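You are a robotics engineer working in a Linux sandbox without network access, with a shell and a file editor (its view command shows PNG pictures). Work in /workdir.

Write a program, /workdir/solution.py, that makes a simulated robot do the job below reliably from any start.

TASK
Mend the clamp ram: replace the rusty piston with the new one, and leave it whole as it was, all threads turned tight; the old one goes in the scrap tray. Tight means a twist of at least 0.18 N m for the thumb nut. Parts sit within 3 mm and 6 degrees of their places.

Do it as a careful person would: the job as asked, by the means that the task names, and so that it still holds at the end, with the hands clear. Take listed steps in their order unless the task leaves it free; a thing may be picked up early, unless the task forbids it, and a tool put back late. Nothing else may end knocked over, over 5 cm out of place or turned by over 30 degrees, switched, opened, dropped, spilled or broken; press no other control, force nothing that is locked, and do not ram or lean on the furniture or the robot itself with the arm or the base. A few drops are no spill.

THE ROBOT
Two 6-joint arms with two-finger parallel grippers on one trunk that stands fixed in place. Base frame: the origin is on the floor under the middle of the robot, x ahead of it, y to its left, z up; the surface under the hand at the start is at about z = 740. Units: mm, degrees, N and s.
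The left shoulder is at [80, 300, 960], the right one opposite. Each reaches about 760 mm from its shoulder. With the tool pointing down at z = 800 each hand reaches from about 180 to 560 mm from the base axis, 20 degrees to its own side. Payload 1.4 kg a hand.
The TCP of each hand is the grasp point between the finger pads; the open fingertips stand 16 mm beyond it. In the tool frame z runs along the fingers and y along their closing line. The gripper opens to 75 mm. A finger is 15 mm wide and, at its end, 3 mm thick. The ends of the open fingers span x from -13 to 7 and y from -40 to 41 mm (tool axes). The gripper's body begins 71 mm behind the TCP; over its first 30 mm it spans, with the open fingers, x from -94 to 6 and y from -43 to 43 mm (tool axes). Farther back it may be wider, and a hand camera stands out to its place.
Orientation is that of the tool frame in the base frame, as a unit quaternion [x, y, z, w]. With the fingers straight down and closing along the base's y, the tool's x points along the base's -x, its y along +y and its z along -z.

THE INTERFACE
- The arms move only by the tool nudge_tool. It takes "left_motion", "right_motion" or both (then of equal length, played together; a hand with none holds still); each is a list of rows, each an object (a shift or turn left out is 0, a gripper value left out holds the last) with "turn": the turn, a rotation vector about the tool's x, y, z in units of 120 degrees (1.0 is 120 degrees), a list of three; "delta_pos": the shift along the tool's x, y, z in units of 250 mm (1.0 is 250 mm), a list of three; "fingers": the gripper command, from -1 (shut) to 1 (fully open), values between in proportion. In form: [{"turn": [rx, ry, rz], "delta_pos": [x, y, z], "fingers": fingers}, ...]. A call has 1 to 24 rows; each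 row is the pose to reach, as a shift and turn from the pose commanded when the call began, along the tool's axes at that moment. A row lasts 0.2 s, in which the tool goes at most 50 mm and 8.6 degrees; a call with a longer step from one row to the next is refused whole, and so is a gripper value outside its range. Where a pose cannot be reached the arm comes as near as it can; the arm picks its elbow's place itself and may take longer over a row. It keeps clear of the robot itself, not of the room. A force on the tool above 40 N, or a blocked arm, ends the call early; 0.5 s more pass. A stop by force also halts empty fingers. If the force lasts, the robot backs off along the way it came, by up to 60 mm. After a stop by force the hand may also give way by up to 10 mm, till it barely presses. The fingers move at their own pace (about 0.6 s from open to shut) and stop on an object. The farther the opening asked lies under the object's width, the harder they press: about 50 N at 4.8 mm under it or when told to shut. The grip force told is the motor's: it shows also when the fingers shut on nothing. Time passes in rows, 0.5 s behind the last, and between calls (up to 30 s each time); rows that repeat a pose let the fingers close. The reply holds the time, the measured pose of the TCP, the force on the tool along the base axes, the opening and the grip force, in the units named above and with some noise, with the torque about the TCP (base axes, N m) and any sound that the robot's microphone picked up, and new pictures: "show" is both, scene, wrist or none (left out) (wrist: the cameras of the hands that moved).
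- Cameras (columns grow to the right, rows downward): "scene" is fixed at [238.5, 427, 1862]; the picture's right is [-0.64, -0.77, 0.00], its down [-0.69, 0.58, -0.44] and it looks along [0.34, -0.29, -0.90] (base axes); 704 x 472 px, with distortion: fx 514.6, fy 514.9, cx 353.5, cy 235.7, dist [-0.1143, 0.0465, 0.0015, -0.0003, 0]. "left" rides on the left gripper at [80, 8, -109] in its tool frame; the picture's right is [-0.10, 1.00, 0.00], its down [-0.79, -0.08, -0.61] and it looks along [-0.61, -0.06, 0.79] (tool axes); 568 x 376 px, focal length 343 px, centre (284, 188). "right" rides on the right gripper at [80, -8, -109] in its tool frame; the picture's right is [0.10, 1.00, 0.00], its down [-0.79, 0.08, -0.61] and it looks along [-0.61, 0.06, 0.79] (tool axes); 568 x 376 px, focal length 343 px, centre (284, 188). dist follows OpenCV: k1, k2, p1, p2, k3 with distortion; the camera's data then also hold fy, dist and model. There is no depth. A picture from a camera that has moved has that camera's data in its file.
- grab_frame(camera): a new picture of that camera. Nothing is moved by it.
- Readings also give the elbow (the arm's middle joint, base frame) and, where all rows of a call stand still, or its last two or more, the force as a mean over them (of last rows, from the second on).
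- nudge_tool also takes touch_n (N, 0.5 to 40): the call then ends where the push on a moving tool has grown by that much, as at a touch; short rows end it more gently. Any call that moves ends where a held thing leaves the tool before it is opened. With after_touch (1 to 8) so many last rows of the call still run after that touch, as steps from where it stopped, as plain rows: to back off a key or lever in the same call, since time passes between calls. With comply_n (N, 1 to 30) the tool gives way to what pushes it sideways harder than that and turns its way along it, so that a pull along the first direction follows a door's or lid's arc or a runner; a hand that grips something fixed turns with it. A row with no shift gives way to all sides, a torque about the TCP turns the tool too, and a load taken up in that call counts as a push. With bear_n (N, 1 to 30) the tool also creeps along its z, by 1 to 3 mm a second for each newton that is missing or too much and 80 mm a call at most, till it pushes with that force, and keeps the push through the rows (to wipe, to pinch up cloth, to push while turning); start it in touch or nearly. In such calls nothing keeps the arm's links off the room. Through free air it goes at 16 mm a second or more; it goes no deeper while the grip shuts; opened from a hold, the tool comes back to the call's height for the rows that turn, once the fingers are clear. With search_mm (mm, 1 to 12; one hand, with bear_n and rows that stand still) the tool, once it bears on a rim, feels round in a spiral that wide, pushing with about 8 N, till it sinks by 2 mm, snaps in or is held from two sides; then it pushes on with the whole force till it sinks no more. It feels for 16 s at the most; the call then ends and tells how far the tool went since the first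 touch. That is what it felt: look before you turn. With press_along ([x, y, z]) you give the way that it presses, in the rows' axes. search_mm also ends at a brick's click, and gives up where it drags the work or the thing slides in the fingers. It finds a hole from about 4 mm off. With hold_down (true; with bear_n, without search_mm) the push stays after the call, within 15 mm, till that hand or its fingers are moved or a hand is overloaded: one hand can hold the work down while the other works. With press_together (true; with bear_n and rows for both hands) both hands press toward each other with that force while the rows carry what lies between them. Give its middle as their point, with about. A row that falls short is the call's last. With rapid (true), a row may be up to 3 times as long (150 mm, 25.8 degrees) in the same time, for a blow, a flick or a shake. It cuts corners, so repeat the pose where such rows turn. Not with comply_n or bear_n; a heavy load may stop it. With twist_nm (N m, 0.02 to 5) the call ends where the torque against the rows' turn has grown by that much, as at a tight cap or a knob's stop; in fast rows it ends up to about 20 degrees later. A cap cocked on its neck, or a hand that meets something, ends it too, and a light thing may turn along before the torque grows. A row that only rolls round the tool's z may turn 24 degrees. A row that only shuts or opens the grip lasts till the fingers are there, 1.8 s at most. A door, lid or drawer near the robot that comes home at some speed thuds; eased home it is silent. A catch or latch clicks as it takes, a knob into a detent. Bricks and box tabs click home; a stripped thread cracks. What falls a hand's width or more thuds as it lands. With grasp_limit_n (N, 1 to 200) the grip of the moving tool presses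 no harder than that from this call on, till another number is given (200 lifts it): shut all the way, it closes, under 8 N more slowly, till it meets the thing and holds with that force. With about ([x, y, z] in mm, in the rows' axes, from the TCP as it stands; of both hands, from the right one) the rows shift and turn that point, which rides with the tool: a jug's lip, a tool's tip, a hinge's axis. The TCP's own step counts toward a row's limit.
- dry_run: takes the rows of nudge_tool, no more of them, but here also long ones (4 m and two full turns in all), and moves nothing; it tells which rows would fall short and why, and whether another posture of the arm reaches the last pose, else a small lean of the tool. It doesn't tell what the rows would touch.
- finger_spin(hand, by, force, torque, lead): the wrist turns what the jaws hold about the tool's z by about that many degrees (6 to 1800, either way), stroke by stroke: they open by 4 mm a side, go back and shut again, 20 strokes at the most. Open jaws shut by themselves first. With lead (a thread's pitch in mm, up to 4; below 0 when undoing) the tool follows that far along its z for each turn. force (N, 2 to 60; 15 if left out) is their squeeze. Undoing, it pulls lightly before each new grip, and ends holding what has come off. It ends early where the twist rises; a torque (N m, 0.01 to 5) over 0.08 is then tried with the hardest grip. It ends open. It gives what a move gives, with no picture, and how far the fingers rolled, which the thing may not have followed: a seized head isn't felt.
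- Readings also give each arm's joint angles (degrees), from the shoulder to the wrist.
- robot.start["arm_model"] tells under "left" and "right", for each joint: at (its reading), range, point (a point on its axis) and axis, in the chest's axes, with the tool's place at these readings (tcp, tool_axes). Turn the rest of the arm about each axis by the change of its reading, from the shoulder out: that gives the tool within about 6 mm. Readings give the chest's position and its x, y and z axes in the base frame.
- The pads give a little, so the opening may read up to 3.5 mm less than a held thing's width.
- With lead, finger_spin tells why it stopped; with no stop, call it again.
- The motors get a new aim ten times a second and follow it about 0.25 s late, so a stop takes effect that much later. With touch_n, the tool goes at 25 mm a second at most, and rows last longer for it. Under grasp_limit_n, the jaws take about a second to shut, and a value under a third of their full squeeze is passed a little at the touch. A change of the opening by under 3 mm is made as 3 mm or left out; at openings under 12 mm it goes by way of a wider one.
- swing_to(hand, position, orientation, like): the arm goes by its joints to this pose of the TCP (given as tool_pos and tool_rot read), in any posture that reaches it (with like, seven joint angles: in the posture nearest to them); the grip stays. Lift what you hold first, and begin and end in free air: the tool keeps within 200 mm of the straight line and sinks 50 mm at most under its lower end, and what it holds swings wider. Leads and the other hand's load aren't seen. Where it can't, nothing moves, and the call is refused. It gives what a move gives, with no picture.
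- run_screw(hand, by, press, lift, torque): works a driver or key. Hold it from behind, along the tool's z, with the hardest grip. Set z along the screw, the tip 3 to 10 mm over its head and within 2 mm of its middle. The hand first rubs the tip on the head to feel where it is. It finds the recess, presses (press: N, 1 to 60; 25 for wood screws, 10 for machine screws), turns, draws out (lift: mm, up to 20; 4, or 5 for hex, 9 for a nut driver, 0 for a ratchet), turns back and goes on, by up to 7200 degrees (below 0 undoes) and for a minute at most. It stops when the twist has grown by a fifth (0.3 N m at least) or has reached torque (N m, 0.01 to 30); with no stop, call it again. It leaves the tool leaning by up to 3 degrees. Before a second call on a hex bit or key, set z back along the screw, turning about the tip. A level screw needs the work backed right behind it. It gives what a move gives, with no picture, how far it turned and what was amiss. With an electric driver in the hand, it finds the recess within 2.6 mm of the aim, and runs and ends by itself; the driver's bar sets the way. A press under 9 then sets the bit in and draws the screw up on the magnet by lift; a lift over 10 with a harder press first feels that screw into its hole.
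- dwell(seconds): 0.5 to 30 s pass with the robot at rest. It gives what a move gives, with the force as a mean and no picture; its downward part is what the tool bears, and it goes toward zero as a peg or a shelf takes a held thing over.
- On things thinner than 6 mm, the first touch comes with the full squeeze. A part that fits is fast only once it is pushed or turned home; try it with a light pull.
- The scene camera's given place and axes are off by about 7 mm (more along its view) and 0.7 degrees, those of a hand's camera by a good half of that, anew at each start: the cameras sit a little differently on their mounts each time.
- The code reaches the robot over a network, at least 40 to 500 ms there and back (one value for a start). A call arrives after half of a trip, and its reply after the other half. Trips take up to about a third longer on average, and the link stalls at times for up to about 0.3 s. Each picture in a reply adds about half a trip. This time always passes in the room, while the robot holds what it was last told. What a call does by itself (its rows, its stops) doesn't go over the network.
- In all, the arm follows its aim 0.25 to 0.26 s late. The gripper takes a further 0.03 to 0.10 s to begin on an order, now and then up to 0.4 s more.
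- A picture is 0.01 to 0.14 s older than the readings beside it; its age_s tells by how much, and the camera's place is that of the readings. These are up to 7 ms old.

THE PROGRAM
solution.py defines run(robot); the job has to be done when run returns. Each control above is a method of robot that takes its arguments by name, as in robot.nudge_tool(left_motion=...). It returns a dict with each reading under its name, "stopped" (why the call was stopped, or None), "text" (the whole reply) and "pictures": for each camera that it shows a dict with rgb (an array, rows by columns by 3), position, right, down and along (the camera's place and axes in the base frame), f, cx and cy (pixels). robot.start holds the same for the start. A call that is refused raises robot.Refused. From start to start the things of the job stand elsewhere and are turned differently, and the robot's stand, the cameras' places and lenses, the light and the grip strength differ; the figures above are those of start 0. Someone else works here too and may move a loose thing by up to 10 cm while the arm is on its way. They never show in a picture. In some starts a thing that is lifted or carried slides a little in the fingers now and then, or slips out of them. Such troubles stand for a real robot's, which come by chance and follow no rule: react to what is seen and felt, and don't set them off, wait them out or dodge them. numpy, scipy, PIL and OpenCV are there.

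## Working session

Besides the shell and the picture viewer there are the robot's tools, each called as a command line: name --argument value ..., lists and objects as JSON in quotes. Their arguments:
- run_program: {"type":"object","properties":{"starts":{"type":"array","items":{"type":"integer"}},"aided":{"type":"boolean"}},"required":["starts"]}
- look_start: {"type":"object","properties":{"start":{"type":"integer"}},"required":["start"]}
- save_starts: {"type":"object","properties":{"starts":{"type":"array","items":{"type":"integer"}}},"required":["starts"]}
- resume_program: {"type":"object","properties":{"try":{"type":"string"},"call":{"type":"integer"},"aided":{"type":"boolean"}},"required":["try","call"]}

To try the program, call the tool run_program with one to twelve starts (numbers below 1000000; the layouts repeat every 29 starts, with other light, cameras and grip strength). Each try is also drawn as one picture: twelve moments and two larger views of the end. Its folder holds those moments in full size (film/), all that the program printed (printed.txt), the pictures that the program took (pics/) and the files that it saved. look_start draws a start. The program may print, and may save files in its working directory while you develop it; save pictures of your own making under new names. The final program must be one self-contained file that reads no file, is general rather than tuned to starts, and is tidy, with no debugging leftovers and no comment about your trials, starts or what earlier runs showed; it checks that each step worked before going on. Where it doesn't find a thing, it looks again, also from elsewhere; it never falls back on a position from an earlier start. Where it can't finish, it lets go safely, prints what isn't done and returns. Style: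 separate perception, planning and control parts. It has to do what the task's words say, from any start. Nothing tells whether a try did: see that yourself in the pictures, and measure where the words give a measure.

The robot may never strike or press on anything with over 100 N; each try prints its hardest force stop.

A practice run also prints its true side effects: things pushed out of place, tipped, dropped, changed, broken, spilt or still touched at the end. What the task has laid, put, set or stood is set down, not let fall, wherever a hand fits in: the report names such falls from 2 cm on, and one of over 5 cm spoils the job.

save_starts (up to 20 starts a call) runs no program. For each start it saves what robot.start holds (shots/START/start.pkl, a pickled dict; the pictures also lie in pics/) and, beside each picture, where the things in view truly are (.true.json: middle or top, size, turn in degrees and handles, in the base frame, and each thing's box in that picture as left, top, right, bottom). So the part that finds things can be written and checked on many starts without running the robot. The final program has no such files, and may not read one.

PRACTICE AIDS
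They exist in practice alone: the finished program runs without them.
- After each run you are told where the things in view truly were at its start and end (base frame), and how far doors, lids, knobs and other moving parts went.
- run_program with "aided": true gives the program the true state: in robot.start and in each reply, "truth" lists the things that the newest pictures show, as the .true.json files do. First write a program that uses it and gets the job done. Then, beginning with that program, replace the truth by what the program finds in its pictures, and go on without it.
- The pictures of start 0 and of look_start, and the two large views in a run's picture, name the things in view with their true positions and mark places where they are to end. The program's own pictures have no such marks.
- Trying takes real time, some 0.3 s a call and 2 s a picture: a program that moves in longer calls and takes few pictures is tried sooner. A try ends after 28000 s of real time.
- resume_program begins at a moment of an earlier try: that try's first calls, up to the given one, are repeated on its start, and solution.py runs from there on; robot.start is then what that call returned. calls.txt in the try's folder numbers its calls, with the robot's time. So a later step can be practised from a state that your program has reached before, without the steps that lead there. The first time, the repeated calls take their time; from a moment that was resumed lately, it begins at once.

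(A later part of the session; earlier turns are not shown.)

```bash
cd /workdir/dev; cat d_plan.py
```

```text
# ======================================================================================================
# Planning
# ======================================================================================================

JOINTS = [0, 1, 3, 4, 5, 6]
JERK = np.array([0.07, 0.1, 0.17, 0.17, 0.15, 0.15])
SAFE_LEVEL = PISTON_HEIGHT + 20


class Kinematics:
    """The arm as its motors read it, in the base frame."""

    def __init__(self, start, hand):
        model, chest = start["arm_model"][hand], pose(np.array(start["chest axes"]).T, start["chest position"])
        self.rest = np.array(model["at"])[JOINTS]
        self.stops = np.array(model["range"])[JOINTS].T
        self.low, self.high = self.stops[0] + [2, 2, 26, 2, 2, 2], self.stops[1] - 1.5
        self.points = apply(chest, np.array(model["point"])[JOINTS])
        axes = np.array(model["axis"])[JOINTS] @ chest[:3, :3].T
        self.axes = axes / np.linalg.norm(axes, axis=1)[:, None]
        self.tool = chest @ pose(Rotation.from_matrix(np.array(model["tool_axes"]).T).as_matrix(), model["tcp"])

    def chain(self, q):
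        """Tool pose, and its change (mm and degrees) for each degree of each joint."""
        R, p, points, axes = np.eye(3), np.zeros(3), np.empty((6, 3)), np.empty((6, 3))
        for i in range(6):
            points[i], axes[i] = R @ self.points[i] + p, R @ self.axes[i]
            R = R @ turn(self.axes[i] * (q[i] - self.rest[i]))
            p = points[i] - R @ self.points[i]
        T = pose(R, p) @ self.tool
        return T, np.vstack([np.radians(np.cross(axes, T[:3, 3] - points)).T, axes.T])

    def forward(self, q):
        return self.chain(q)[0]

    def refine(self, q, T, trust=1.0):
        """The joint angles that agree best with readings of them and of the tool's pose."""
        now, J = self.chain(q)
        return q + np.linalg.solve(J.T @ J + trust * np.eye(6), J.T @ difference(T, now))

    def guess(self, T):
        """Joint angles of the usual elbow-up posture, roughly."""
        reach = T[:3, 3] - 200 * T[:3, 2] - 44 * T[:3, 0] - self.points[0]
        bearing = np.degrees(np.arctan2(reach[1], reach[0]))
        q = self.rest.copy()
        q[0] = bearing * self.axes[0, 2]
        q[5] = np.clip(wrap(heading_of(T[:, 1:]) - 90 - bearing) * self.axes[5, 2], -110, 110)
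        return q

    def solve(self, T, q=None, offsets=0.0):
        """Joint readings for a tool pose, and what is left of the error. Out of reach, the tool rather leans."""
        q, weight, last = np.array(self.guess(T) if q is None else q, float), np.repeat([1, 0.7], 3), np.inf
        for _ in range(40):
            now, J = self.chain(q + offsets)
            error, J = difference(T, now) * weight, J * weight[:, None]
            if length(error) < 0.005 or abs(last - length(error)) < 0.001:
                break
            last = length(error)
            for _ in range(3):
                step = np.linalg.solve(J.T @ J + 0.004 * np.eye(6), J.T @ error)
                stuck = (q <= self.low) & (step < 0) | (q >= self.high) & (step > 0)
                if not stuck.any():
                    break
                J[:, stuck] = 0
            q = np.clip(q + step * min(1, 25 / (np.abs(step).max() + 1e-9)), self.low, self.high)
        return q, length(error)


class Calibration:
    """The arm as it truly stands in the ram's frame, kept by a Kalman filter over sightings of the ram.

    Its state: the joints' offsets, the base's pose, the joints' play, the hand's offset, and an error of the last
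    sighting's surroundings that fades with distance. `slack` tells on which side of its play each joint lies.
    """

    LOCAL = np.array([0.5, 0.5, 0.5, 0.15, 0.15, 0.15])
    SIGMA = np.r_[2, 2, 2, 3, 3, 3, 30, 30, 15, 1, 1, 5, np.full(6, 0.05), 1.5, 1, 1.5, 0.6, 0.6, 0.3, LOCAL]

    def __init__(self, kinematics, base):
        self.kinematics, self.nominal, self.slack = kinematics, base, np.zeros(6)
        self.x = np.r_[np.zeros(12), 0.12, 0.04, 0.02, 0.05, 0.06, 0.06, np.zeros(12)]
        self.covariance, self.seen_at, self.sightings = np.diag(self.SIGMA ** 2), base, 0

    @property
    def base(self):
        return twist_pose(self.x[6:12]) @ self.nominal

    def follow(self, q, path):
        """Take in that the motors went from `q` through these postures."""
        for step in np.diff([q] + list(path), axis=0):
            self.slack = np.clip(self.slack + step / 0.12, -1, 1)

    def jolt(self, size=0.7):
        """Allow for the ram having shifted by about so many millimetres."""
        self.covariance[[6, 7, 11], [6, 7, 11]] += (size * np.array([1, 1, 0.7])) ** 2

    def nearness(self, T):
        apart = difference(T, self.seen_at)
        return np.exp(-(length(apart[:3]) / 150) ** 2 - (length(apart[3:]) / 60) ** 2)

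    def plain(self, q, x):
        tool = self.kinematics.forward(q + x[:6] - x[12:18] * self.slack)
        return twist_pose(x[6:12]) @ self.nominal @ tool @ twist_pose(x[18:24])

    def forward(self, q):
        T = self.plain(q, self.x)
        return moved(T, self.x[24:] * self.nearness(T))

    def add(self, q, tool, covariance):
        """Take in that the tool was seen at `tool` while the joints read `q`."""
        keep = np.r_[np.ones(24), np.full(6, 0.9 * self.nearness(tool))]
        prior = self.x = self.x * keep
        P = self.covariance * np.outer(keep, keep) + np.diag((1 - keep ** 2) * self.SIGMA ** 2)
        for _ in range(3):
            now = moved(self.plain(q, self.x), self.x[24:])
            H = np.array([difference(moved(self.plain(q, x), x[24:]), now) for x in self.x + np.eye(30) / 100]).T * 100
            gain = P @ H.T @ np.linalg.inv(H @ P @ H.T + covariance + np.diag((self.LOCAL / 4) ** 2))
            self.x = prior + gain @ (difference(tool, now) + H @ (self.x - prior))
        self.covariance, self.seen_at, self.sightings = P - gain @ H @ P, tool, self.sightings + 1

    def solve(self, T, q=None):
        """Joint readings that put the tool at T, and their margin to the limits (below 0: out of reach)."""
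        goal = inverse(self.base) @ moved(T, -self.x[24:] * self.nearness(T)) @ inverse(twist_pose(self.x[18:24]))
        q, error = self.kinematics.solve(goal, q, self.x[:6] - self.x[12:18] * self.slack)
        margin = np.minimum(q - self.kinematics.low, self.kinematics.high - q).min()
        return q, (margin if error < 0.1 else -error)


@functools.lru_cache(None)
def hand_points(opening):
    """Points on the hand's surface, in the tool frame."""
    points = []
    for z in np.r_[np.arange(16, -33, -4), -40, -48, -56, -64]:
        back = np.interp(z, np.r_[-70, FINGER[:8:-1, 2]], np.r_[-80, FINGER[:8:-1, 0]])
        thickness = np.interp(z, FINGER[:8, 2], FINGER[:8, 1])
        for x in np.linspace(back, 6, int((6 - back) / (5 if z > -33 else 12)) + 2):
            points += [(x, side * (opening / 2 + y), z) for side in (1, -1) for y in (0, thickness)]
    for low, high in (((-94, -55, -101), (6, 55, -71)), ((-80, -35, -240), (-8, 35, -101)),
                      ((52, -32, -136), (106, 32, -90)), ((6, -15, -150), (52, 15, -115))):
        grid = np.meshgrid(*[np.linspace(a, b, int((b - a) / 22) + 2) for a, b in zip(low, high)])
        points += list(np.stack(grid, -1).reshape(-1, 3))
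    return np.array(points, float)


def clearance(points, bodies):
    """Least distance of points from the table, the board and the bodies."""
    return min(points[:, 2].min() - TABLE, BOARD.distance(points).min(), gap_to(points, bodies))


def holds(part, lean, grip_height, pinch=PINCH):
    """The ways to hold a part with the fingers leaning so far from its axis: its poses in the tool frame."""
    return [inverse(pose(R, grip_height * UP - R @ pinch))
            for R in (hand_axes(heading, lean) for heading in ((90,) if part.is_round else (90, -90)))]


def room_for(part):
    return min(FULL_OPENING, part.width + 22)


def best_stance(model, part, hold, place, rise, bodies, any_turn=False, step=15):
    """The easiest tool pose that has a held part at `place` and can lift it by `rise`: (cost, pose), or None."""
    options = []
    for spin in range(0, 360, step) if part.is_round or any_turn else (0,):
        tool = place @ pose(turn([0, 0, spin])) @ inverse(hold)
        if tool[2, 2] > 0 or part.is_round and abs(tool[2, 1]) > 0.06 + abs(hold[1, 2]):
            continue
        if any_turn and gap_to(apply(tool @ hold, part.outline), bodies) < 14:
            continue
        q, margin = model.solve(tool)
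        if margin > 1:
            margin = min(margin, model.solve(shifted(tool, (rise + part.sag) * UP), q)[1])
        if margin > 1:
            options.append((12 / min(margin + 1, 12) + abs(q[5]) / 90 + abs(q[4] - 90) / 60, tool))
    best = None
    for cost, tool in sorted(options, key=lambda option: option[0]):
        if best is not None and best[0] < cost + 1:
            break
        points = apply(tool, hand_points(room_for(part)))
        gap = min(clearance(points + height * UP, bodies) for height in (0, 20, 45))
        body = clearance(points[hand_points(room_for(part))[:, 2] < -35], bodies)
        cost += 8 / min(gap, 8) + 3 * (1 - min(body, 30) / 30) if gap > 1.5 and body > 8 else np.inf
        if cost < (np.inf if best is None else best[0]):
            best = cost, tool
    return best


def best_grasp(models, scene, part, goal=None, rise=0.0):
    """Hand, hold and tool pose to take an upright part with, such that it can also be put at `goal`; or None."""
    bodies, best = scene.bodies(but=part), None
    for lean in (0, 8, 16, 24, 32, 40, 50, 60):
        if best is not None and best[0] < 5 + lean / 8:
            break
        for (hand, model), hold in itertools.product(models.items(), holds(part, lean, part.grips[0])):
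            take = best_stance(model, part, hold, part.pose, part.guided * part.seated + 25, bodies)
            put = take and (best_stance(model, part, hold, goal, rise, bodies) if goal is not None else take)
            if put and (best is None or take[0] + put[0] + lean / 8 < best[0]):
                best = take[0] + put[0] + lean / 8, hand, hold, take[1]
    return best and best[1:]


def righting_grasp(models, scene, part):
    """Hand, hold and tool pose to take a fallen part with, the fingers as nearly along its axis as they can be."""
    bodies = scene.bodies(but=part)
    for gain, shallow in itertools.product((38, 30, 22, 14, 6, -4, -14), (0, 2.5, 5)):
        options = []
        for (hand, model), sign in itertools.product(models.items(), (1, -1)):
            pinch = PINCH + shallow * np.array([0.5, 0, 1])
            hold = holds(part, sign * (tilt_of(part.pose) - gain), part.grips[1], pinch)[0]
            take = best_stance(model, part, hold, part.pose, 50, bodies, step=5)
            if take:
                options.append((take[0], hand, hold, take[1]))
        if options:
            return min(options, key=lambda option: option[0])[1:]
    return None


def parking_places(model, scene, part, hold, toward):
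    """Free spots on the board for a held part, upright or else as nearly so as it can be: its poses, the best first."""
    taken, shoulder = scene.bodies(but=part), apply(model.base, model.kinematics.points[0])
    x, y = np.meshgrid(*[np.arange(-half + 40, half - 39, 20) for half in BOARD.half[:2]])
    spots = np.c_[x.ravel(), y.ravel(), 0 * x.ravel()] + BOARD.centre * [1, 1, 0]
    room, inside = np.full(len(spots), np.inf), (BOARD.half - np.abs(spots - BOARD.centre))[:, :2].min(1)
    for solids, T in taken:
        for solid in solids:
            local = apply(inverse(T), spots) * [1, 1, 0] + solid.centre * UP
            room = np.minimum(room, solid.distance(local) - min(0.3 * (solid.centre[2] + solid.half[2]), 25))
    for spot in scene.bad_spots:
        room = np.minimum(room, np.linalg.norm((spots - spot)[:, :2], axis=1) - 30)
    reach = np.linalg.norm((spots - shoulder)[:, :2], axis=1)
    cost = (2 * np.maximum(0, 35 + part.radius - room) + 0.7 * np.maximum(0, 80 - inside)
            + np.maximum(0, np.abs(reach - 320) - 50) / 3 + np.hypot(*spots.T[:2]) / 8 - spots[:, :2] @ toward / 1000)
    order = [i for i in np.argsort(cost) if room[i] > part.mark.half[0] + 12 and reach[i] < 600]
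    along = -hold[2, :3]
    for tilt in np.arange(0, np.degrees(np.arccos(along[2])) + 1, 8):
        rest = pose(turn(tilt * np.cross(along, UP) / (length(along[:2]) + 1e-9)))
        rest[2, 3] -= apply(rest, part.outline)[:, 2].min()
        upright_hold = hold @ inverse(rest)
        overhang = max(0, 2 - apply(inverse(upright_hold), hand_points(room_for(part)))[:, 2].min())
        if overhang < 8:
            for i in order[::2]:
                stance = best_stance(model, part, upright_hold, pose(p=spots[i] + overhang * UP), 60, taken, True)
                if stance:
                    yield stance[1] @ hold


def best_strokes(models, scene, nut):
    """Hand and tool poses for the longest stroke round a nut, anticlockwise; or None."""
    bodies, best = scene.bodies(but=nut), None
    for lean in (16, 8, 0, 24):
        hold = holds(nut, lean, nut.grips[0])[0]
        for hand, model in models.items():
            run, last = [], None
            for spin in range(0, 720, 10):
                if spin < 360:
                    tool = nut.seat @ pose(turn([0, 0, spin])) @ inverse(hold)
                    q, margin = model.solve(shifted(tool, (THREAD_LENGTH + 2) * UP))
                    usable = margin > 1.5 and clearance(apply(tool, hand_points(nut.width + 11)), bodies) > 2
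                    run.append((usable, q, tool))
            count = 0
            for i in range(72):
                usable, q, tool = run[i % 36]
                count = (count + 1 if last is not None and np.abs(q - last).max() < 30 else 1) if usable else 0
                last = q
                merit = count - lean / 6
                if count > 4 and (best is None or merit > best[0]):
                    tools = [run[k % 36][2] for k in range(i + 1 - count, i + 1)]
                    merit -= 5 * (model.solve(shifted(tools[count // 2], 40 * UP))[1] < 1)
                    best = (merit, hand, tools) if best is None or merit > best[0] else best
    return best and best[1:]


def looking(axes, target, distance):
    """The tool pose with these axes whose camera has `target` just under the fingertips, that far away."""
    return pose(axes, target - axes @ (np.array([80, 0, -109]) + distance * np.array([-0.5, 0, 0.866])))


def viewpoint(model, target, distance, swing, bodies):
    """A safe tool pose from which the camera looks at `target`, about so far off and so far round; or None."""
    away = target[:2] - apply(model.base, model.kinematics.points[0])[:2]
    bearing = np.degrees(np.arctan2(away[1], away[0]))
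    for share, lean, extra in itertools.product((1, 0.6, 0), (0, 10, 20, -10, 30, -20, 40, 50), (0, 40, 90)):
        tool = looking(hand_axes(bearing + share * swing, lean), target, distance + extra)
        points = apply(tool, hand_points(75))
        if points[:, 2].min() > SAFE_LEVEL - 10 and clearance(points, bodies) > 20 and model.solve(tool)[1] > 3:
            return tool
    return None


def sideline(model, target, side, other):
    """A tool pose from which the camera sees `target` from its arm's side, clear of the `other` hand's points."""
    for distance, swing, lean in itertools.product((370, 410, 450, 500), (90, 75, 60), (25, 35, 45)):
        tool = looking(hand_axes(heading_of(model.base) - side * swing, lean), target, distance)
        points = apply(tool, hand_points(75))
        if points[:, 2].min() > SAFE_LEVEL and cdist(points, other).min() > 55 and model.solve(tool)[1] > 3:
            return tool
    return None


def side_steps(model, tool):
    """Shifts that the hand can make from a pose, a little upward and without turning."""
    shifts = [turn([0, 0, bearing]) @ [size, 0, 15] for size in (60, 110, 160) for bearing in range(0, 360, 30)]
    return [shift for shift in shifts if model.solve(shifted(tool, shift))[1] > 1]


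def straight(model, q, goal):
    """Postures on the straight way from a posture to a tool pose."""
    start, path = model.forward(q), []
    way = difference(goal, start)
    count = int(max(length(way[:3]) / 12, length(way[3:]) / 5)) + 1
    for i in range(1, count + 1):
        q = model.solve(moved(start, way * i / count), q)[0]
        path.append(q)
    return path


def gentlest_step(J, miss):
    """A joint step that takes up a small miss with few joints, since each joint that moves does so with a jerk."""
    options = []
    for used in itertools.product((0, 1), repeat=6):
        A = J * used
        step = np.linalg.solve(A.T @ A + 0.02 * np.eye(6), A.T @ miss)
        options.append((length(miss - A @ step) ** 2 + length(A * JERK) ** 2 if any(used) else np.inf, step))
    return min(options, key=lambda option: option[0])[1]


def wiggle(model, q, goal, centre, radius, swing):
    """Postures that carry a held part once round a small circle and swing it about its upright, back to `goal`."""
    path = []
    for t in np.linspace(0, 1, 13)[1:]:
        size, angle = min(1, 6 * t, 8 * (1 - t)), 2 * np.pi * 1.25 * t + 5 * radius
        x = size * np.array([radius * np.cos(angle), radius * np.sin(angle), 0, 0, 0, swing * np.sin(4 * np.pi * t)])
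        q = model.solve(moved(pose(p=centre), x) @ pose(p=-centre) @ goal, q)[0]
        path.append(q)
    return path


def route(model, q, goal, points, bodies):
    """Postures that lead up, across at a safe height, and down to `goal`; or None. `points` outline hand and load."""
    start, end = model.forward(q), model.solve(goal)[0]
    for level in np.arange(SAFE_LEVEL, SAFE_LEVEL + 161, 20):
        up, down = (straight(model, posture, shifted(T, UP * max(0, level - apply(T, points)[:, 2].min())))
                    for posture, T in ((q, start), (end, goal)))
        count = int(np.abs(down[-1] - up[-1]).max() / 3) + 2
        across = list(np.linspace(up[-1], down[-1], count)[1:])
        outlines = (apply(model.forward(posture), points) for posture in across[::2])
        if all(p[:, 2].min() > SAFE_LEVEL - 8 and clearance(p, bodies) > 14 for p in outlines):
            return up + across + down[-2::-1] + [end]
    return None
```

```bash
cd /workdir/dev; cat e_arm.py; cat dbg.py x0.py x1.py x5.py x7.py mk.sh
```

```text
# ======================================================================================================
# Control
# ======================================================================================================


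class Setback(Exception):
    """A step did not work; the job looks again and goes on from what it finds."""


class Arm:
    """One arm, moved in the ram's frame.

    The joints are soft and have friction. So the posture commanded (`aim`) leads the one wanted (`want`) by their
    `sag`, and by DRAG to the `side` on which each last moved. A part is pressed by wanting it beyond what it touches.
    """

    DRAG = np.array([0.2, 0.5, 0.25, 0.25, 0.25, 0.2])

    def __init__(self, robot, hand):
        self.robot, self.hand = robot, hand
        self.kinematics = Kinematics(robot.start, hand)
        self.model = Calibration(self.kinematics, pose(p=-BOARD_LEVEL * UP))
        self.mount, self.part, self.hold, self.doubt, self.limit = MOUNT[hand], None, None, None, FULL_SQUEEZE
        self.idle_twists = [0.05]
        self.take(robot.start)
        self.aim, self.want, self.side, self.sag = self.q, self.q, np.zeros(6), np.zeros(6)
        self.restart()

    def take(self, reply):
        """Keep the readings of a reply."""
        name, self.reply = self.hand + "_", reply
        read = pose(Rotation.from_quat(reply[name + "tool_rot"]).as_matrix(), reply[name + "tool_pos"])
        self.q = self.kinematics.refine(np.array(reply[name + "joint angles"])[JOINTS], read)
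        self.opening, self.squeeze = reply[name + "grip_width"], reply[name + "grip_force"]
        self.force = self.model.base[:3, :3] @ reply[name + "contact_force"]
        self.torque = self.model.base[:3, :3] @ reply[name + "torque"]

    @property
    def tool(self):
        return self.model.forward(self.q)

    @property
    def load(self):
        """Where the held part is."""
        return self.tool @ self.hold

    @property
    def level(self):
        """How high the held part is over its seat."""
        return self.load[2, 3] - self.part.seat[2, 3]

    @property
    def lag(self):
        """How far the tool is from where it is wanted."""
        return difference(self.tool, self.model.forward(self.want))

    def aim_for(self, q):
        return np.clip(q + self.DRAG * self.side + self.sag, *self.kinematics.stops)

    def restart(self):
        """Command the present posture outright, which ends any push and any doubt about what is commanded."""
        self.want, self.side = self.q, np.zeros(6)
        self.aim = self.aim_for(self.q)
        T = self.kinematics.forward(self.aim)
        try:
            self.take(self.robot.swing_to(hand=self.hand, position=T[:3, 3].tolist(),
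                                          orientation=Rotation.from_matrix(T[:3, :3]).as_quat().tolist(),
                                          like=np.insert(self.aim, 2, 0).tolist()))
        except self.robot.Refused as refusal:  # DBG
            dbg('REFUSED', refusal)  # DBG
        except self.robot.Refused:
            pass
        dbg_call(self, 'restart', {}, None, 0)  # DBG
        self.accept()

    def send(self, aims, opening=None, **options):
        """Command joint postures, a row each."""
        start, rows = inverse(self.kinematics.forward(self.aim)), []
        for aim in aims:
            step = start @ self.kinematics.forward(aim)
            rows.append({"turn": (turn_vector(step[:3, :3]) / 120).tolist(), "delta_pos": (step[:3, 3] / 250).tolist()})
            if opening is not None:
                rows[-1]["fingers"] = float(np.clip(2 * opening / FULL_OPENING - 1, -1, 1))
        try:
            self.take(self.robot.nudge_tool(**{self.hand + "_motion": rows}, **options))
            stop = self.reply["stopped"] or next((key for key in self.reply if "out of reach" in key), None)
        except self.robot.Refused as refusal:
            stop = str(refusal)
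        self.aim = aims[-1]
        dbg_call(self, 'nudge', options, opening, len(rows))  # DBG
        left_tool = "left the tool" in (stop or "")
        if stop:
            self.restart()
        if self.part and (self.opening < 4 or left_tool):
            part, self.part = self.part, None
            part.pose = self.load
            part.lose()
            raise Setback(f"the {part.name} slipped out of the fingers")
        if stop and not left_tool:
            raise Setback(f"the {self.hand} arm was stopped ({stop})")

    def play(self, postures, opening=None, free=True, **options):
        """Take the joints through these postures, a row each. A `free` move is not meant to touch anything."""
        for first in range(0, len(postures), 24):
            aims, before = [], self.q
            for q in postures[first:first + 24]:
                self.side = self.side + (np.sign(q - self.want) - self.side) * ramp(np.abs(q - self.want), 0.01, 0.1)
                self.want = q
                aims.append(self.aim_for(q))
            self.send(aims, opening, **options)
            self.model.follow(before, np.array(postures[first:first + 24]) + self.q - self.want)
            if free and length(self.lag[:3]) > 22:
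                raise Setback(f"the {self.hand} hand met something")
        if free:
            self.accept()

    def accept(self):
        """Take the present posture as the one that was meant, and put what is left over down to sag."""
        self.side = np.clip(self.side + np.clip((self.want - self.q) / 2, -0.1, 0.1) / self.DRAG, -1.5, 1.5)
        self.want, self.sag = self.q, np.clip(self.aim - self.q - self.DRAG * self.side, -2.5, 2.5)
        dbg('         sag', self.sag)  # DBG

    def relax(self):
        """Take back the push on what the tool touches."""
        self.want = self.q
        self.send(np.linspace(self.aim, self.aim_for(self.q), 3)[1:])

    def spaced(self, path, pace, sweep=6.0):
        """Postures along a path of postures, at most `pace` mm and `sweep` degrees a row, easing in and out."""
        path = np.array([self.want] + list(path))
        poses = [self.kinematics.forward(q) for q in path]
        steps = [difference(b, a) for a, b in zip(poses, poses[1:])]
        cost = np.array([max(length(s[:3]) / pace, length(s[3:]) / sweep, np.abs(d).max() / (sweep + 1), 1e-3)
                         for s, d in zip(steps, np.diff(path, axis=0))])
        marks = np.r_[0, np.cumsum(cost)]
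        count = int(np.ceil(marks[-1])) + (2 if marks[-1] > 1.5 else 0)
        speeds = np.minimum(1, np.minimum(np.arange(1, count + 1), np.arange(count, 0, -1)) / 3)
        at = np.cumsum(speeds) / speeds.sum() * marks[-1]
        return list(np.array([np.interp(at, marks, joint) for joint in path.T]).T)

    def go(self, goal, opening=None, pace=20, free=True):
        """Move the tool straight to a pose."""
        self.play(self.spaced(straight(self.model, self.want, goal), pace), opening, free)

    def rise(self, height, pace=10, free=True):
        self.go(shifted(self.model.forward(self.want), height * UP), pace=pace, free=free)

    def steer(self, place, height, pace):
        """Want the held part `height` above `place`, making up for how far it has drifted off that upright."""
        goal = moved(self.model.forward(self.want) @ self.hold, 0.8 * difference(place, self.load))
        goal[2, 3] = place[2, 3] + height
        self.go(goal @ inverse(self.hold), pace=pace, free=False)

    def grip(self, opening, squeeze=FULL_SQUEEZE):
        options = {} if squeeze == self.limit else {"grasp_limit_n": squeeze}
        self.limit = squeeze
        self.play([self.want] * (2 if squeeze == FULL_SQUEEZE else 6), opening, free=False, **options)

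    def check_grip(self, part):
        if not 0.7 * part.width < self.opening < part.width + 3:
            raise Setback(f"the fingers missed the {part.name}")

    def tool_for(self, place):
        """The tool pose that has the held part at `place`; a round part keeps its present turn."""
        return pose(nearest_axes(place, self.load[:3, :3], self.part.is_round), place[:3, 3]) @ inverse(self.hold)

    def wiggle(self, radius, swing):
        goal = self.model.forward(self.want)
        self.play(wiggle(self.model, self.want, goal, self.load[:3, 3], radius, swing), free=False)

    def sweep(self, tools, level, opening):
        """Open or shut the fingers, then turn the hand quickly through the tool poses, raised by `level`."""
        path = [self.want]
        for tool in tools:
            path.append(self.model.solve(shifted(tool, level * UP), path[-1])[0])
        self.play([path[1]] * 2 + path[3:-1:2] + [path[-1]] * (1 + (opening == 0)), opening, free=False, rapid=True)
        if opening:
            if length(self.lag[:3]) > 9:
                raise Setback("the fingers met something")
            self.accept()

    def settle(self, goal, point, slack, tries=6):
        """Work the joints through their friction till the tool's `point` is where `goal` has it.

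        `slack` is what may be left sideways, in height, in tilt and in heading.
        """
        at, weight, pushed = pose(p=point), 1 / np.array(slack)[[0, 0, 1, 2, 2, 3]], np.zeros(3)
        goal = self.model.forward(self.model.solve(goal, self.want)[0])
        for attempt in range(tries + 1):
            miss = difference(goal @ at, self.tool @ at)
            dbg('      settle', miss)  # DBG
            pushed += miss[:3] * (attempt > 0)
            if length(pushed) > 18 and length(miss[:3]) > 6:
                raise Setback(f"the {self.hand} hand met something")
            miss *= weight
            if attempt == tries or max(length(miss[:2]), abs(miss[2]), length(miss[3:5]), abs(miss[5])) < 1:
                return
            J = np.array([difference(self.model.forward(q) @ at, self.tool @ at) for q in self.q + np.eye(6)]).T
            self.play(self.spaced([self.want + gentlest_step(J * weight[:, None], miss)], 10))

    def picture(self):
        picture = Picture(self.robot.grab_frame(camera=self.hand)["pictures"][self.hand])
        self.q = picture.q = self.kinematics.refine(self.q, picture.told_pose @ inverse(MOUNT[self.hand]), 0.001)
        picture.hide_hand(self.mount, self.opening)
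        picture.camera = self.tool @ self.mount
        dbg_picture(self, picture)  # DBG
        return picture


import pickle,os,sys,time
np.set_printoptions(suppress=True,linewidth=220,precision=2)
DBG={'calls':0,'pics':[],'verbose':1,'truth':None}
def dbg(*a):
    print(*[round(float(x),2) if isinstance(x,(float,np.floating)) else x for x in a])
def dbg_call(arm,what,options,opening,n):
    r=arm.reply
    DBG.setdefault('log',[]).append((DBG['calls'],arm.hand,arm.want,arm.side,arm.q,r['stopped'],options,n,arm.force,arm.torque,arm.opening,arm.model.slack))
    extra={k:v for k,v in r.items() if not(k.startswith(('left_','right_','chest','stopped in')) or k in('text','pictures','truth','time','stopped') or 'allow' in k)}
    if DBG['verbose'] or r['stopped'] or extra:
        dbg(f"[{DBG['calls']}]",r['time'],arm.hand[0],what,n,options or '',np.ravel(opening)[-1] if opening is not None else '','p',np.round(arm.tool[:3,3],1),'F',np.round(arm.force,1),'Tz',arm.torque[2],'w',arm.opening,arm.squeeze,(r['stopped'] or '')[:90],extra or '')
def dbg_picture(arm,p):
    p.n=DBG['calls'];DBG['pics'].append({'n':p.n,'hand':arm.hand,'opening':arm.opening,'mount':arm.mount,'camera':p.camera,'q':p.q,'fits':[],'truth':DBG['truth']})
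def dbg_fit(name,p,fit,targets):
    if DBG['pics']: DBG['pics'][-1]['fits'].append((name,[([(s.is_round,s.centre,s.half,s.colour,s.blind) for s in so],fit.correction@T) for so,T in targets],fit.share,fit.found))
    dbg(f"[{DBG['calls']}]   fit",name,fit.share,fit.found,np.sqrt(np.diag(fit.covariance)))
class Spy:
    def __init__(s,r): s.r=r;s.start=r.start;s.Refused=r.Refused
    def __getattr__(s,n):
        f=getattr(s.r,n)
        def g(**k):
            o=f(**k)
            if n!='dry_run': DBG['calls']+=1
            if 'truth' in o: DBG['truth']=o['truth']
            return o
        return g
def dbg_save():
    pickle.dump(DBG['pics'],open('pics.pkl','wb'));pickle.dump(DBG.get('log'),open('log.pkl','wb'))
def truth(name):
    return [(np.array(t['centre']),t['yaw'],t['tilt']) for t in DBG['truth'] if t['name']==name]
class _P(pickle.Pickler):
    def persistent_id(s,o):
        if isinstance(o,Spy): return 'robot'
        if isinstance(o,type) and globals().get(o.__name__) is o and o.__module__==Spy.__module__: return 'c:'+o.__name__
        if isinstance(o,list):
            for k in('BARREL','HEAD','NUT','PAD','OLD_PISTON','NEW_PISTON','TRAY'):
                if globals().get(k) is o: return 'c:'+k
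def dbg_checkpoint(name,state):
    _P(open(f'ck_{name}.pkl','wb')).dump((DBG['calls'],DBG['truth'],state));print('CHECKPOINT',name,'call',DBG['calls'])
def dbg_restore(robot,run,name):
    import glob
    class U(pickle.Unpickler):
        def persistent_load(s,p): return robot if p=='robot' else globals()[p[2:]]
    DBG['calls'],DBG['truth'],state=U(open(glob.glob(f'/workdir/runs/{run}*/ck_{name}.pkl')[0],'rb')).load();return state
def dbg_true(job,part):
    if not DBG['truth'] or part.pose is None: return
    B=DBG.setdefault('c',truth('ram barrel')[0][0]*[1,1,0]+752*UP if truth('ram barrel') else None)
    if B is None: del DBG['c'];return
    mine=apply(part.pose,[0,0,part.height/2]);T=truth(part.name.replace('left ','').replace('right ',''))
    if T:
        t=min(T,key=lambda t:length(t[0]-B-mine));dbg('      true',part.name,t[0]-B,t[1],t[2],'mine',np.round(mine,1),heading_of(part.pose),tilt_of(part.pose))
def run(robot):
    robot=Spy(robot);DBG['truth']=robot.start.get('truth')
    try: exp(robot)
    finally: dbg_save()
def exp(robot):
    Job(robot).do()
def drop(job,part,tilt,height,at=(60,220)):
    job.locate(part);arm=job.pick(part)
    free=next(parking_places(arm.model,job.scene,part,arm.hold,(0,0)))
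    tool=free@inverse(arm.hold);P=apply(tool,PINCH)
    for t in (tilt,tilt*.8,tilt*.6):
        T=shifted(pose(p=P)@pose(turn(tool[:3,1]*-t))@pose(p=-P)@tool,height*UP)
        if arm.model.solve(T)[1]>2 and apply(T,hand_points(50))[:,2].min()>5: break
    job.travel(arm,T);dbg('DROP',part.name,t,arm.load[:3,3])
    part.pose=arm.load;arm.part=None;arm.grip(60);part.lose();job.robot.dwell(seconds=2)
def exp(robot):
    job=Job(robot);S=job.scene;P=functools.partial
    def up(part):
        arm,_=job.fetch(part,part.seat,20);job.park(part)
    steps=[s[1] for s in job.steps()[:4]]+[P(job.fit,S.pad),P(job.take_off,S.pad),P(drop,job,S.new,40,25),P(job.locate,S.new),
        P(drop,job,S.pad,60,50),P(job.fit,S.pad),lambda:(job.locate(S.new),[job.park(S.new) for _ in range(4) if not S.new.upright])]
    for i,s in enumerate(steps):
        ok=job.attempt(s);dbg('DONE',i,ok,job.arms['left'].reply['time']);dbg_checkpoint(str(i),job)
        if not ok and i!=4: break
    job.make_room()
def exp(robot):
    job=dbg_restore(robot,'026_start67','5');DBG['verbose']=0
    for a in job.arms.values(): a.idle_twists=[.05]
    part=job.scene.nuts[1];rim=part.guided;seat=part.seat.copy();rng=np.random.default_rng(1)
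    arm,tool=job.fetch(part,part.seat,rim+20);job.hover(arm,shifted(tool,(rim+20)*UP))
    def light(depth,radii):
        place=arm.tool_for(shifted(part.seat,rim*UP))@arm.hold
        job.lower(arm,place,8);c=arm.level
        if c<rim-4.5: return 0
        place=shifted(place,(c-rim)*UP)
        for k,r in enumerate(radii):
            arm.steer(place,-depth,4);arm.wiggle(r,0);dbg('   wiggle',r,difference(arm.load,place)[:3])
            if arm.level<c-1.8: return k+1
        return -1
    def builtin():
        place=arm.tool_for(shifted(part.seat,rim*UP))@arm.hold
        job.lower(arm,place,8);c=arm.level
        if c<rim-4.5: return 0
        r=robot.nudge_tool(**{arm.hand+'_motion':[{}]*3},bear_n=6,search_mm=5,press_along=(-arm.tool[2,:3]).tolist());arm.take(r)
        dbg('   search',r['stopped'],[k for k in r if not k.startswith(('left','right','chest'))],r['text'][-330:].replace('\n',' | '))
        arm.restart()
        return 1 if arm.level<c-1.8 else -1
    def old():
        return 1 if job.work_in(arm,rim,11,rim-4.5) else -1
    for i in range(6):
        a=i*np.pi/3;off=np.array([np.cos(a),np.sin(a),0])*2.2
        for name,m in (('old',old),('light4',lambda:light(4,(1.5,2.5,3.5))),('builtin',builtin)):
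            part.seat=shifted(seat,off);t=arm.reply['time']
            try:
                job.align(arm,[arm],rim+6);t=arm.reply['time'];res=m()
            except Setback as e: res=str(e);job.recover()
            print('TRIAL',name,off,res,round(arm.level-rim,1),round(arm.reply['time']-t,1))
            if not arm.part: return
            arm.relax();job.lift(arm,3)
cat a_geom.py b_model.py c_see.py d_plan.py e_arm.py f_job.py dbg.py "$@" > ../solution.py
```

```bash
cd /workdir/dev; sed -n 1,320p f_job.py
```

```text
class Rig:
    """Both arms with their cameras: getting about, and keeping the scene up to date."""

    def __init__(self, robot):
        self.robot, self.scene = robot, Scene()
        self.arms = {hand: Arm(robot, hand) for hand in ("left", "right")}
        self.in_the_way = set(self.arms)
        for arm in self.arms.values():
            picture = Picture(robot.start["pictures"][arm.hand])
            mount, fit = find_mount(picture, arm.mount, arm.opening)
            arm.mount = mount if fit.share > 0.4 else arm.mount

    @property
    def models(self):
        return {hand: arm.model for hand, arm in self.arms.items()}

    def holder(self, part):
        return next((arm for arm in self.arms.values() if arm.part is part), None)

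    def jolt(self):
        for model in self.models.values():
            model.jolt()

    # ---- getting about ----

    def travel(self, arm, goal, opening=None):
        points = hand_points(round(max(arm.opening, opening or 0)))
        if arm.part:
            points = np.vstack([points, apply(arm.hold, arm.part.outline)])
        bodies = self.scene.bodies(but=arm.part) if arm.model.sightings else []
        path = None if goal is None else route(arm.model, arm.want, goal, points, bodies)
        if path is None:
            raise Setback(f"the {arm.hand} hand has no safe way")
        arm.play(arm.spaced(path, 25 if arm.part else 35), opening)

    def make_room(self, hand=None):
        """Send the arms to their sides, all but the one of this hand."""
        for other in sorted(self.in_the_way - {hand}, key=lambda name: self.arms[name].part is not None):
            arm, side = self.arms[other], 1 if other == "left" else -1
            place = (310, 370 * side, 1070 if arm.part else 1010)
            self.travel(arm, arm.model.base @ pose(hand_axes(15 * side, 10), place))
            self.in_the_way.discard(other)

    def use(self, hand):
        """Make room for one arm to work, and return it."""
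        self.make_room(hand)
        self.in_the_way.add(hand)
        return self.arms[hand]

    def watchers(self, arm):
        """Bring the other hand's camera, if there is room, to where it sees the top of the ram from the side."""
        other = self.arms["left" if arm.hand == "right" else "right"]
        points = np.vstack([apply(arm.tool, hand_points(75)) + height * UP for height in (-80, -40, 0)])
        tool = sideline(other.model, 130 * UP, 1 if other.hand == "left" else -1, points)
        if tool is None:
            return []
        self.in_the_way.add(other.hand)
        self.travel(other, tool)
        return [other]

    def hover(self, arm, tool, opening=None):
        """Go to a pose over the ram and calibrate the arm there, or nearby where the ram is hidden from there."""
        self.travel(arm, tool, opening)
        picture = self.look(arm)
        if picture.sighted > 150:
            return
        ram, carried = self.scene.ram(), [arm.part.body] if arm.part else []
        shift = max(side_steps(arm.model, tool), default=15 * UP,
                    key=lambda shift: min(prospect(picture, shift, ram, carried), 350) - length(shift))
        self.travel(arm, shifted(tool, shift))
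        if not self.look(arm).sighted and not picture.sighted and not arm.part:
            self.check_ram(arm)
        self.travel(arm, tool)

    # ---- looking ----

    def look(self, arm):
        """Take a picture; calibrate by the ram where it shows, and measure what the hands hold."""
        picture, rough = arm.picture(), arm.model.sightings < 2
        holders = [holder for holder in self.arms.values() if holder.part]
        for holder in holders:
            holder.part.pose = holder.load
        fit = fit_camera(picture, self.scene.ram(), self.scene.loose(), arm.mount, rough)
        seen = picture.camera @ inverse(arm.mount)
        surprise = not rough and length(difference(seen, arm.tool)[:3]) > 14
        if fit and (fit.found > 150 or not surprise):
            dbg('   sight', arm.hand, difference(seen, arm.tool))  # DBG
            arm.model.jolt(15 * surprise)
            arm.model.add(picture.q, seen, fit.covariance)
            picture.sighted = fit.found
        picture.camera = arm.tool @ arm.mount
        for holder in holders:
            self.measure_hold(holder, picture, holder is arm)
        return picture

    def measure_hold(self, arm, picture, own):
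        """Correct how a part sits in a hand, by that hand's `own` picture or by one from the side."""
        tool, part, others, found = arm.tool, arm.part, self.scene.bodies(but=arm.part), None
        if own:
            found, fit = fit_held(picture, part, tool, arm.hold, arm.doubt, others)
            found, arm.doubt = (found, fit.covariance) if fit.share > 0.45 else (None, arm.doubt)
        elif picture.sighted and part.guided > 30:
            found = fit_watched(picture, part, arm.load, others + finger_bodies(tool, arm.opening))
            arm.doubt = arm.doubt + np.diag(np.square([1.5, 1.5, 1.5, 0, 0, 0.5]))
        dbg('   hold change', own, None if found is None else difference(found, arm.load))  # DBG
        if found is not None:
            arm.hold = inverse(tool) @ found
        part.pose = arm.load
        dbg_true(self, part)  # DBG

    def view(self, arm, target, distance, swing=0):
        self.travel(arm, viewpoint(arm.model, target, distance, swing, self.scene.bodies(but=arm.part)))
        return self.look(arm)

    def ram_views(self):
        """Pictures of the ram from one side after another."""
        for hand, swing in (("left", 0), ("right", 0), ("left", 50)):
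            picture = self.view(self.use(hand), 110 * UP, 320, swing)
            if picture.sighted:
                yield picture

    def overview(self, bodies):
        """Where the scene camera shows these bodies, in the base frame."""
        self.make_room()
        picture = Picture(self.robot.grab_frame(camera="scene")["pictures"]["scene"])
        picture.camera = picture.told_pose
        return [T for _, T in candidates(picture, bodies, (150, -600, 660, 600, BOARD_LEVEL), range(-90, 90, 10), 4)]

    def find_ram(self):
        for place in self.overview(self.scene.ram())[:3]:
            dbg('ram', place[:3, 3], heading_of(place))  # DBG
            for arm in self.arms.values():
                arm.model = Calibration(arm.kinematics, inverse(place))
            try:
                for hand in ("right", "left"):
                    self.calibrate(self.use(hand))
                return
            except Setback:
                self.make_room()
        raise Setback("the ram was not found")

    def calibrate(self, arm):
        for swing, distance in ((0, 340), (30, 300), (-60, 300), (70, 320), (-30, 400), (0, 420)):
            if arm.model.sightings < 4:
                self.view(arm, 80 * UP, distance, swing)
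        if arm.model.sightings < 2:
            raise Setback(f"the {arm.hand} camera does not see the ram")

    def check_ram(self, arm):
        if not any(self.view(arm, 80 * UP, 340, swing).sighted for swing in (0, 35)):
            self.find_ram()
            raise Setback("the ram had moved")

    def find_tray(self):
        tray = self.scene.tray
        for place in self.overview([([TRAY_SHAPE], np.eye(4))])[:1]:
            tray.last_seen = (self.arms["left"].model.nominal @ place)[:3, 3]
        self.locate(tray)

    def survey(self, place, distance, swing=0):
        """A picture of a place on the board, taken by the nearer hand."""
        return self.view(self.use("left" if place[1] > -80 else "right"), np.r_[place[:2], 0], distance, swing)

    def rust_in_tray(self):
        """Look at the tray anew, and tell whether the rusty piston shows in it from two sides."""
        tray, floor = self.scene.tray, np.mgrid[-45:46:5, -75:76:5, 15:16].reshape(3, -1).T
        for swing in (0, 70):
            self.locate(tray)
            picture = self.survey(tray.pose[:3, 3], 380, swing)
            if not self.spot(picture, tray):
                raise Setback("the scrap tray is not where it was")
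            share = colour_share(picture, apply(tray.pose, floor), self.scene.ram(), ("rust",)) or 0
            dbg('   rust share', share)  # DBG
            if share < 0.04:
                return False
        return True

    def spot(self, picture, part):
        """Correct the pose of a loose part if it is seen about where it should be; else it counts as lost."""
        found, fit = fit_nearby(picture, part, part.pose, self.scene.bodies(but=part))
        if not fit.good:
            part.lose()
            return False
        part.pose = found
        dbg_true(self, part)  # DBG
        return True

    def locate(self, part):
        """Look for a part whose place is not known: on the ram, where it was last, then all over the board."""
        if part.pose is not None:
            return
        views = [(place, 400) for place in ((60, 250), (120, 60), (60, 380), (60, -150), (-20, 100), (60, -330))]
        if part.last_seen is not None:
            views = [(part.last_seen, 360, swing) for swing in (0, 50)] + views
            if part.guided and length((part.last_seen - part.seat[:3, 3])[:2]) < 30:
                for picture in itertools.islice(self.ram_views(), 2):
                    level = self.level_of(picture, part)
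                    if level is not None:
                        return part.sit(level)
        for view in views:
            glimpse = search(self.survey(*view), part, self.scene.bodies())
            for swing in (-25, 35) * (glimpse is not None):
                if part.pose is None:
                    part.pose = search(self.survey(glimpse[:3, 3], 340, swing), part, self.scene.bodies())
            if part.pose is not None:
                dbg_true(self, part)  # DBG
                return
        raise Setback(f"the {part.name} was not found")

    def level_of(self, picture, part, expected=0.0):
        level = fit_level(picture, part, expected, self.scene.bodies(but=part))
        dbg('   LEVEL', part.name, level)  # DBG
        dbg_true(self, part)  # DBG
        return level


class Fitter(Rig):
    """Takes parts, puts them down, fits them to the ram and turns its nuts."""

    # ---- taking and putting ----

    def reach_down(self, arm, goal):
        """Lower the open hand from straight above to `goal`."""
        arm.settle(pose(goal[:3, :3], np.r_[goal[:2, 3], arm.tool[2, 3]]), PINCH, (2.5, 8, 2, 3), 3)
        arm.go(goal, pace=8, free=False)
        if arm.lag[2] > 8:
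            raise Setback("the fingers met something")
        arm.accept()

    def pick(self, part, goal=None, rise=0.0):
        """Take a part, if it can be such that it can be put at `goal` from `rise` above; returns the arm."""
        def sighted(picture):
            if not part.seated and not self.spot(picture, part):
                raise Setback(f"the {part.name} is not where it was")
            return pose(nearest_axes(part.pose, axes, part.is_round), part.pose[:3, 3]) @ inverse(hold)

        if self.holder(part):
            return self.withdraw(self.use(self.holder(part).hand))
        if part.upright:
            plan = best_grasp(self.models, self.scene, part, goal, rise) or best_grasp(self.models, self.scene, part)
        else:
            plan = righting_grasp(self.models, self.scene, part)
        if not plan:
            if not part.seated:
                part.lose()
            raise Setback(f"no hand can get at the {part.name}")
        arm, hold, tool = self.use(plan[0]), *plan[1:]
        axes, above = (tool @ hold)[:3, :3], (part.top - apply(tool, PINCH)[2] + 25) * UP
        dbg('PICK', part.name, arm.hand, heading_of(tool[:, 1:]) - 90, 180 - tilt_of(tool), 'tilt', tilt_of(part.pose))  # DBG
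        if part.seated:
            self.hover(arm, shifted(tool, above), room_for(part))
        else:
            tool = sighted(self.view(arm, apply(part.pose, part.height / 3 * UP), 260 + part.height / 2))
            self.travel(arm, shifted(tool, above), room_for(part))
            tool = sighted(self.look(arm))
        self.reach_down(arm, tool)
        tool = sighted(self.look(arm))
        arm.settle(tool, PINCH, (1.5, 2, 1.2, 1.5), 4)
        arm.hold = inverse(arm.tool) @ tool @ hold
        arm.hold[1, 3] = hold[1, 3]
        arm.doubt = np.diag(np.square([2, 0.5, 2, 0.7, 1.5, 1]))
        arm.grip(0, part.squeeze)
        self.jolt()
        arm.check_grip(part)
        guided, was = (part.guided - part.level) * part.seated, (part.pose, part.seated)
        arm.part, part.seated = part, False
        if not self.lift(arm, guided):
            arm.part, (part.pose, part.seated) = None, was
            raise Setback(f"the {part.name} does not come off")
        self.look(arm)
        return arm

    def fetch(self, part, goal, rise):
        """Take a part, first standing it up if it has fallen; returns the arm and the tool pose to put it at `goal`."""
        for _ in range(6):
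            self.locate(part)
            if part.upright:
                arm = self.pick(part, goal, rise)
                stance = best_stance(arm.model, part, arm.hold, goal, rise - 5, self.scene.bodies(but=part))
                if stance:
                    return arm, stance[1]
            self.park(part, goal[:2, 3])
        raise Setback(f"the {part.name} cannot be brought to its place")

    def lift(self, arm, guided):
        """Draw the held part up in stages, off what guides it. Returns whether it came; if not, it is put back."""
        place, sag = arm.load, arm.part.sag
        for height in np.linspace(14, max(guided + 10, 14), int(guided / 25 + 1.9)):
            arm.steer(place, height + sag, 6)
            for radius in (1, 2):
                if arm.lag[2] < -8 - sag:
                    arm.wiggle(radius, radius / 2)
            dbg('   lift lag', arm.lag, 'drift', difference(arm.load, place))  # DBG
            if arm.lag[2] < -8 - sag:
                arm.steer(place, 0, 6)
                return False
        arm.accept()
        return True

    def withdraw(self, arm):
        """Draw the held part off the ram if it is on it; where it will not come, leave it there. Returns the arm."""
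        part = arm.part
        if part.is_over_seat(arm.load) and arm.level < part.guided + 5:
            arm.relax()
            if not self.lift(arm, max(part.guided - arm.level, 0)):
                self.release(arm)
                part.lose()
                raise Setback(f"the {part.name} is stuck")
        return arm

    def lower(self, arm, place, depth):
        """Press the held part toward `depth` under `place`; returns how far above `place` it comes to rest."""
        arm.go(shifted(arm.tool_for(place), -depth * UP), pace=4, free=False)
        dbg('   lower', difference(arm.load, place)[:5], 'lag', arm.lag[:3])  # DBG
        return arm.load[2, 3] - place[2, 3]

    def release(self, arm):
        arm.relax()
        part, arm.part = arm.part, None
        part.pose = pose(turn([0, 0, heading_of(arm.load)]), arm.load[:3, 3])
```

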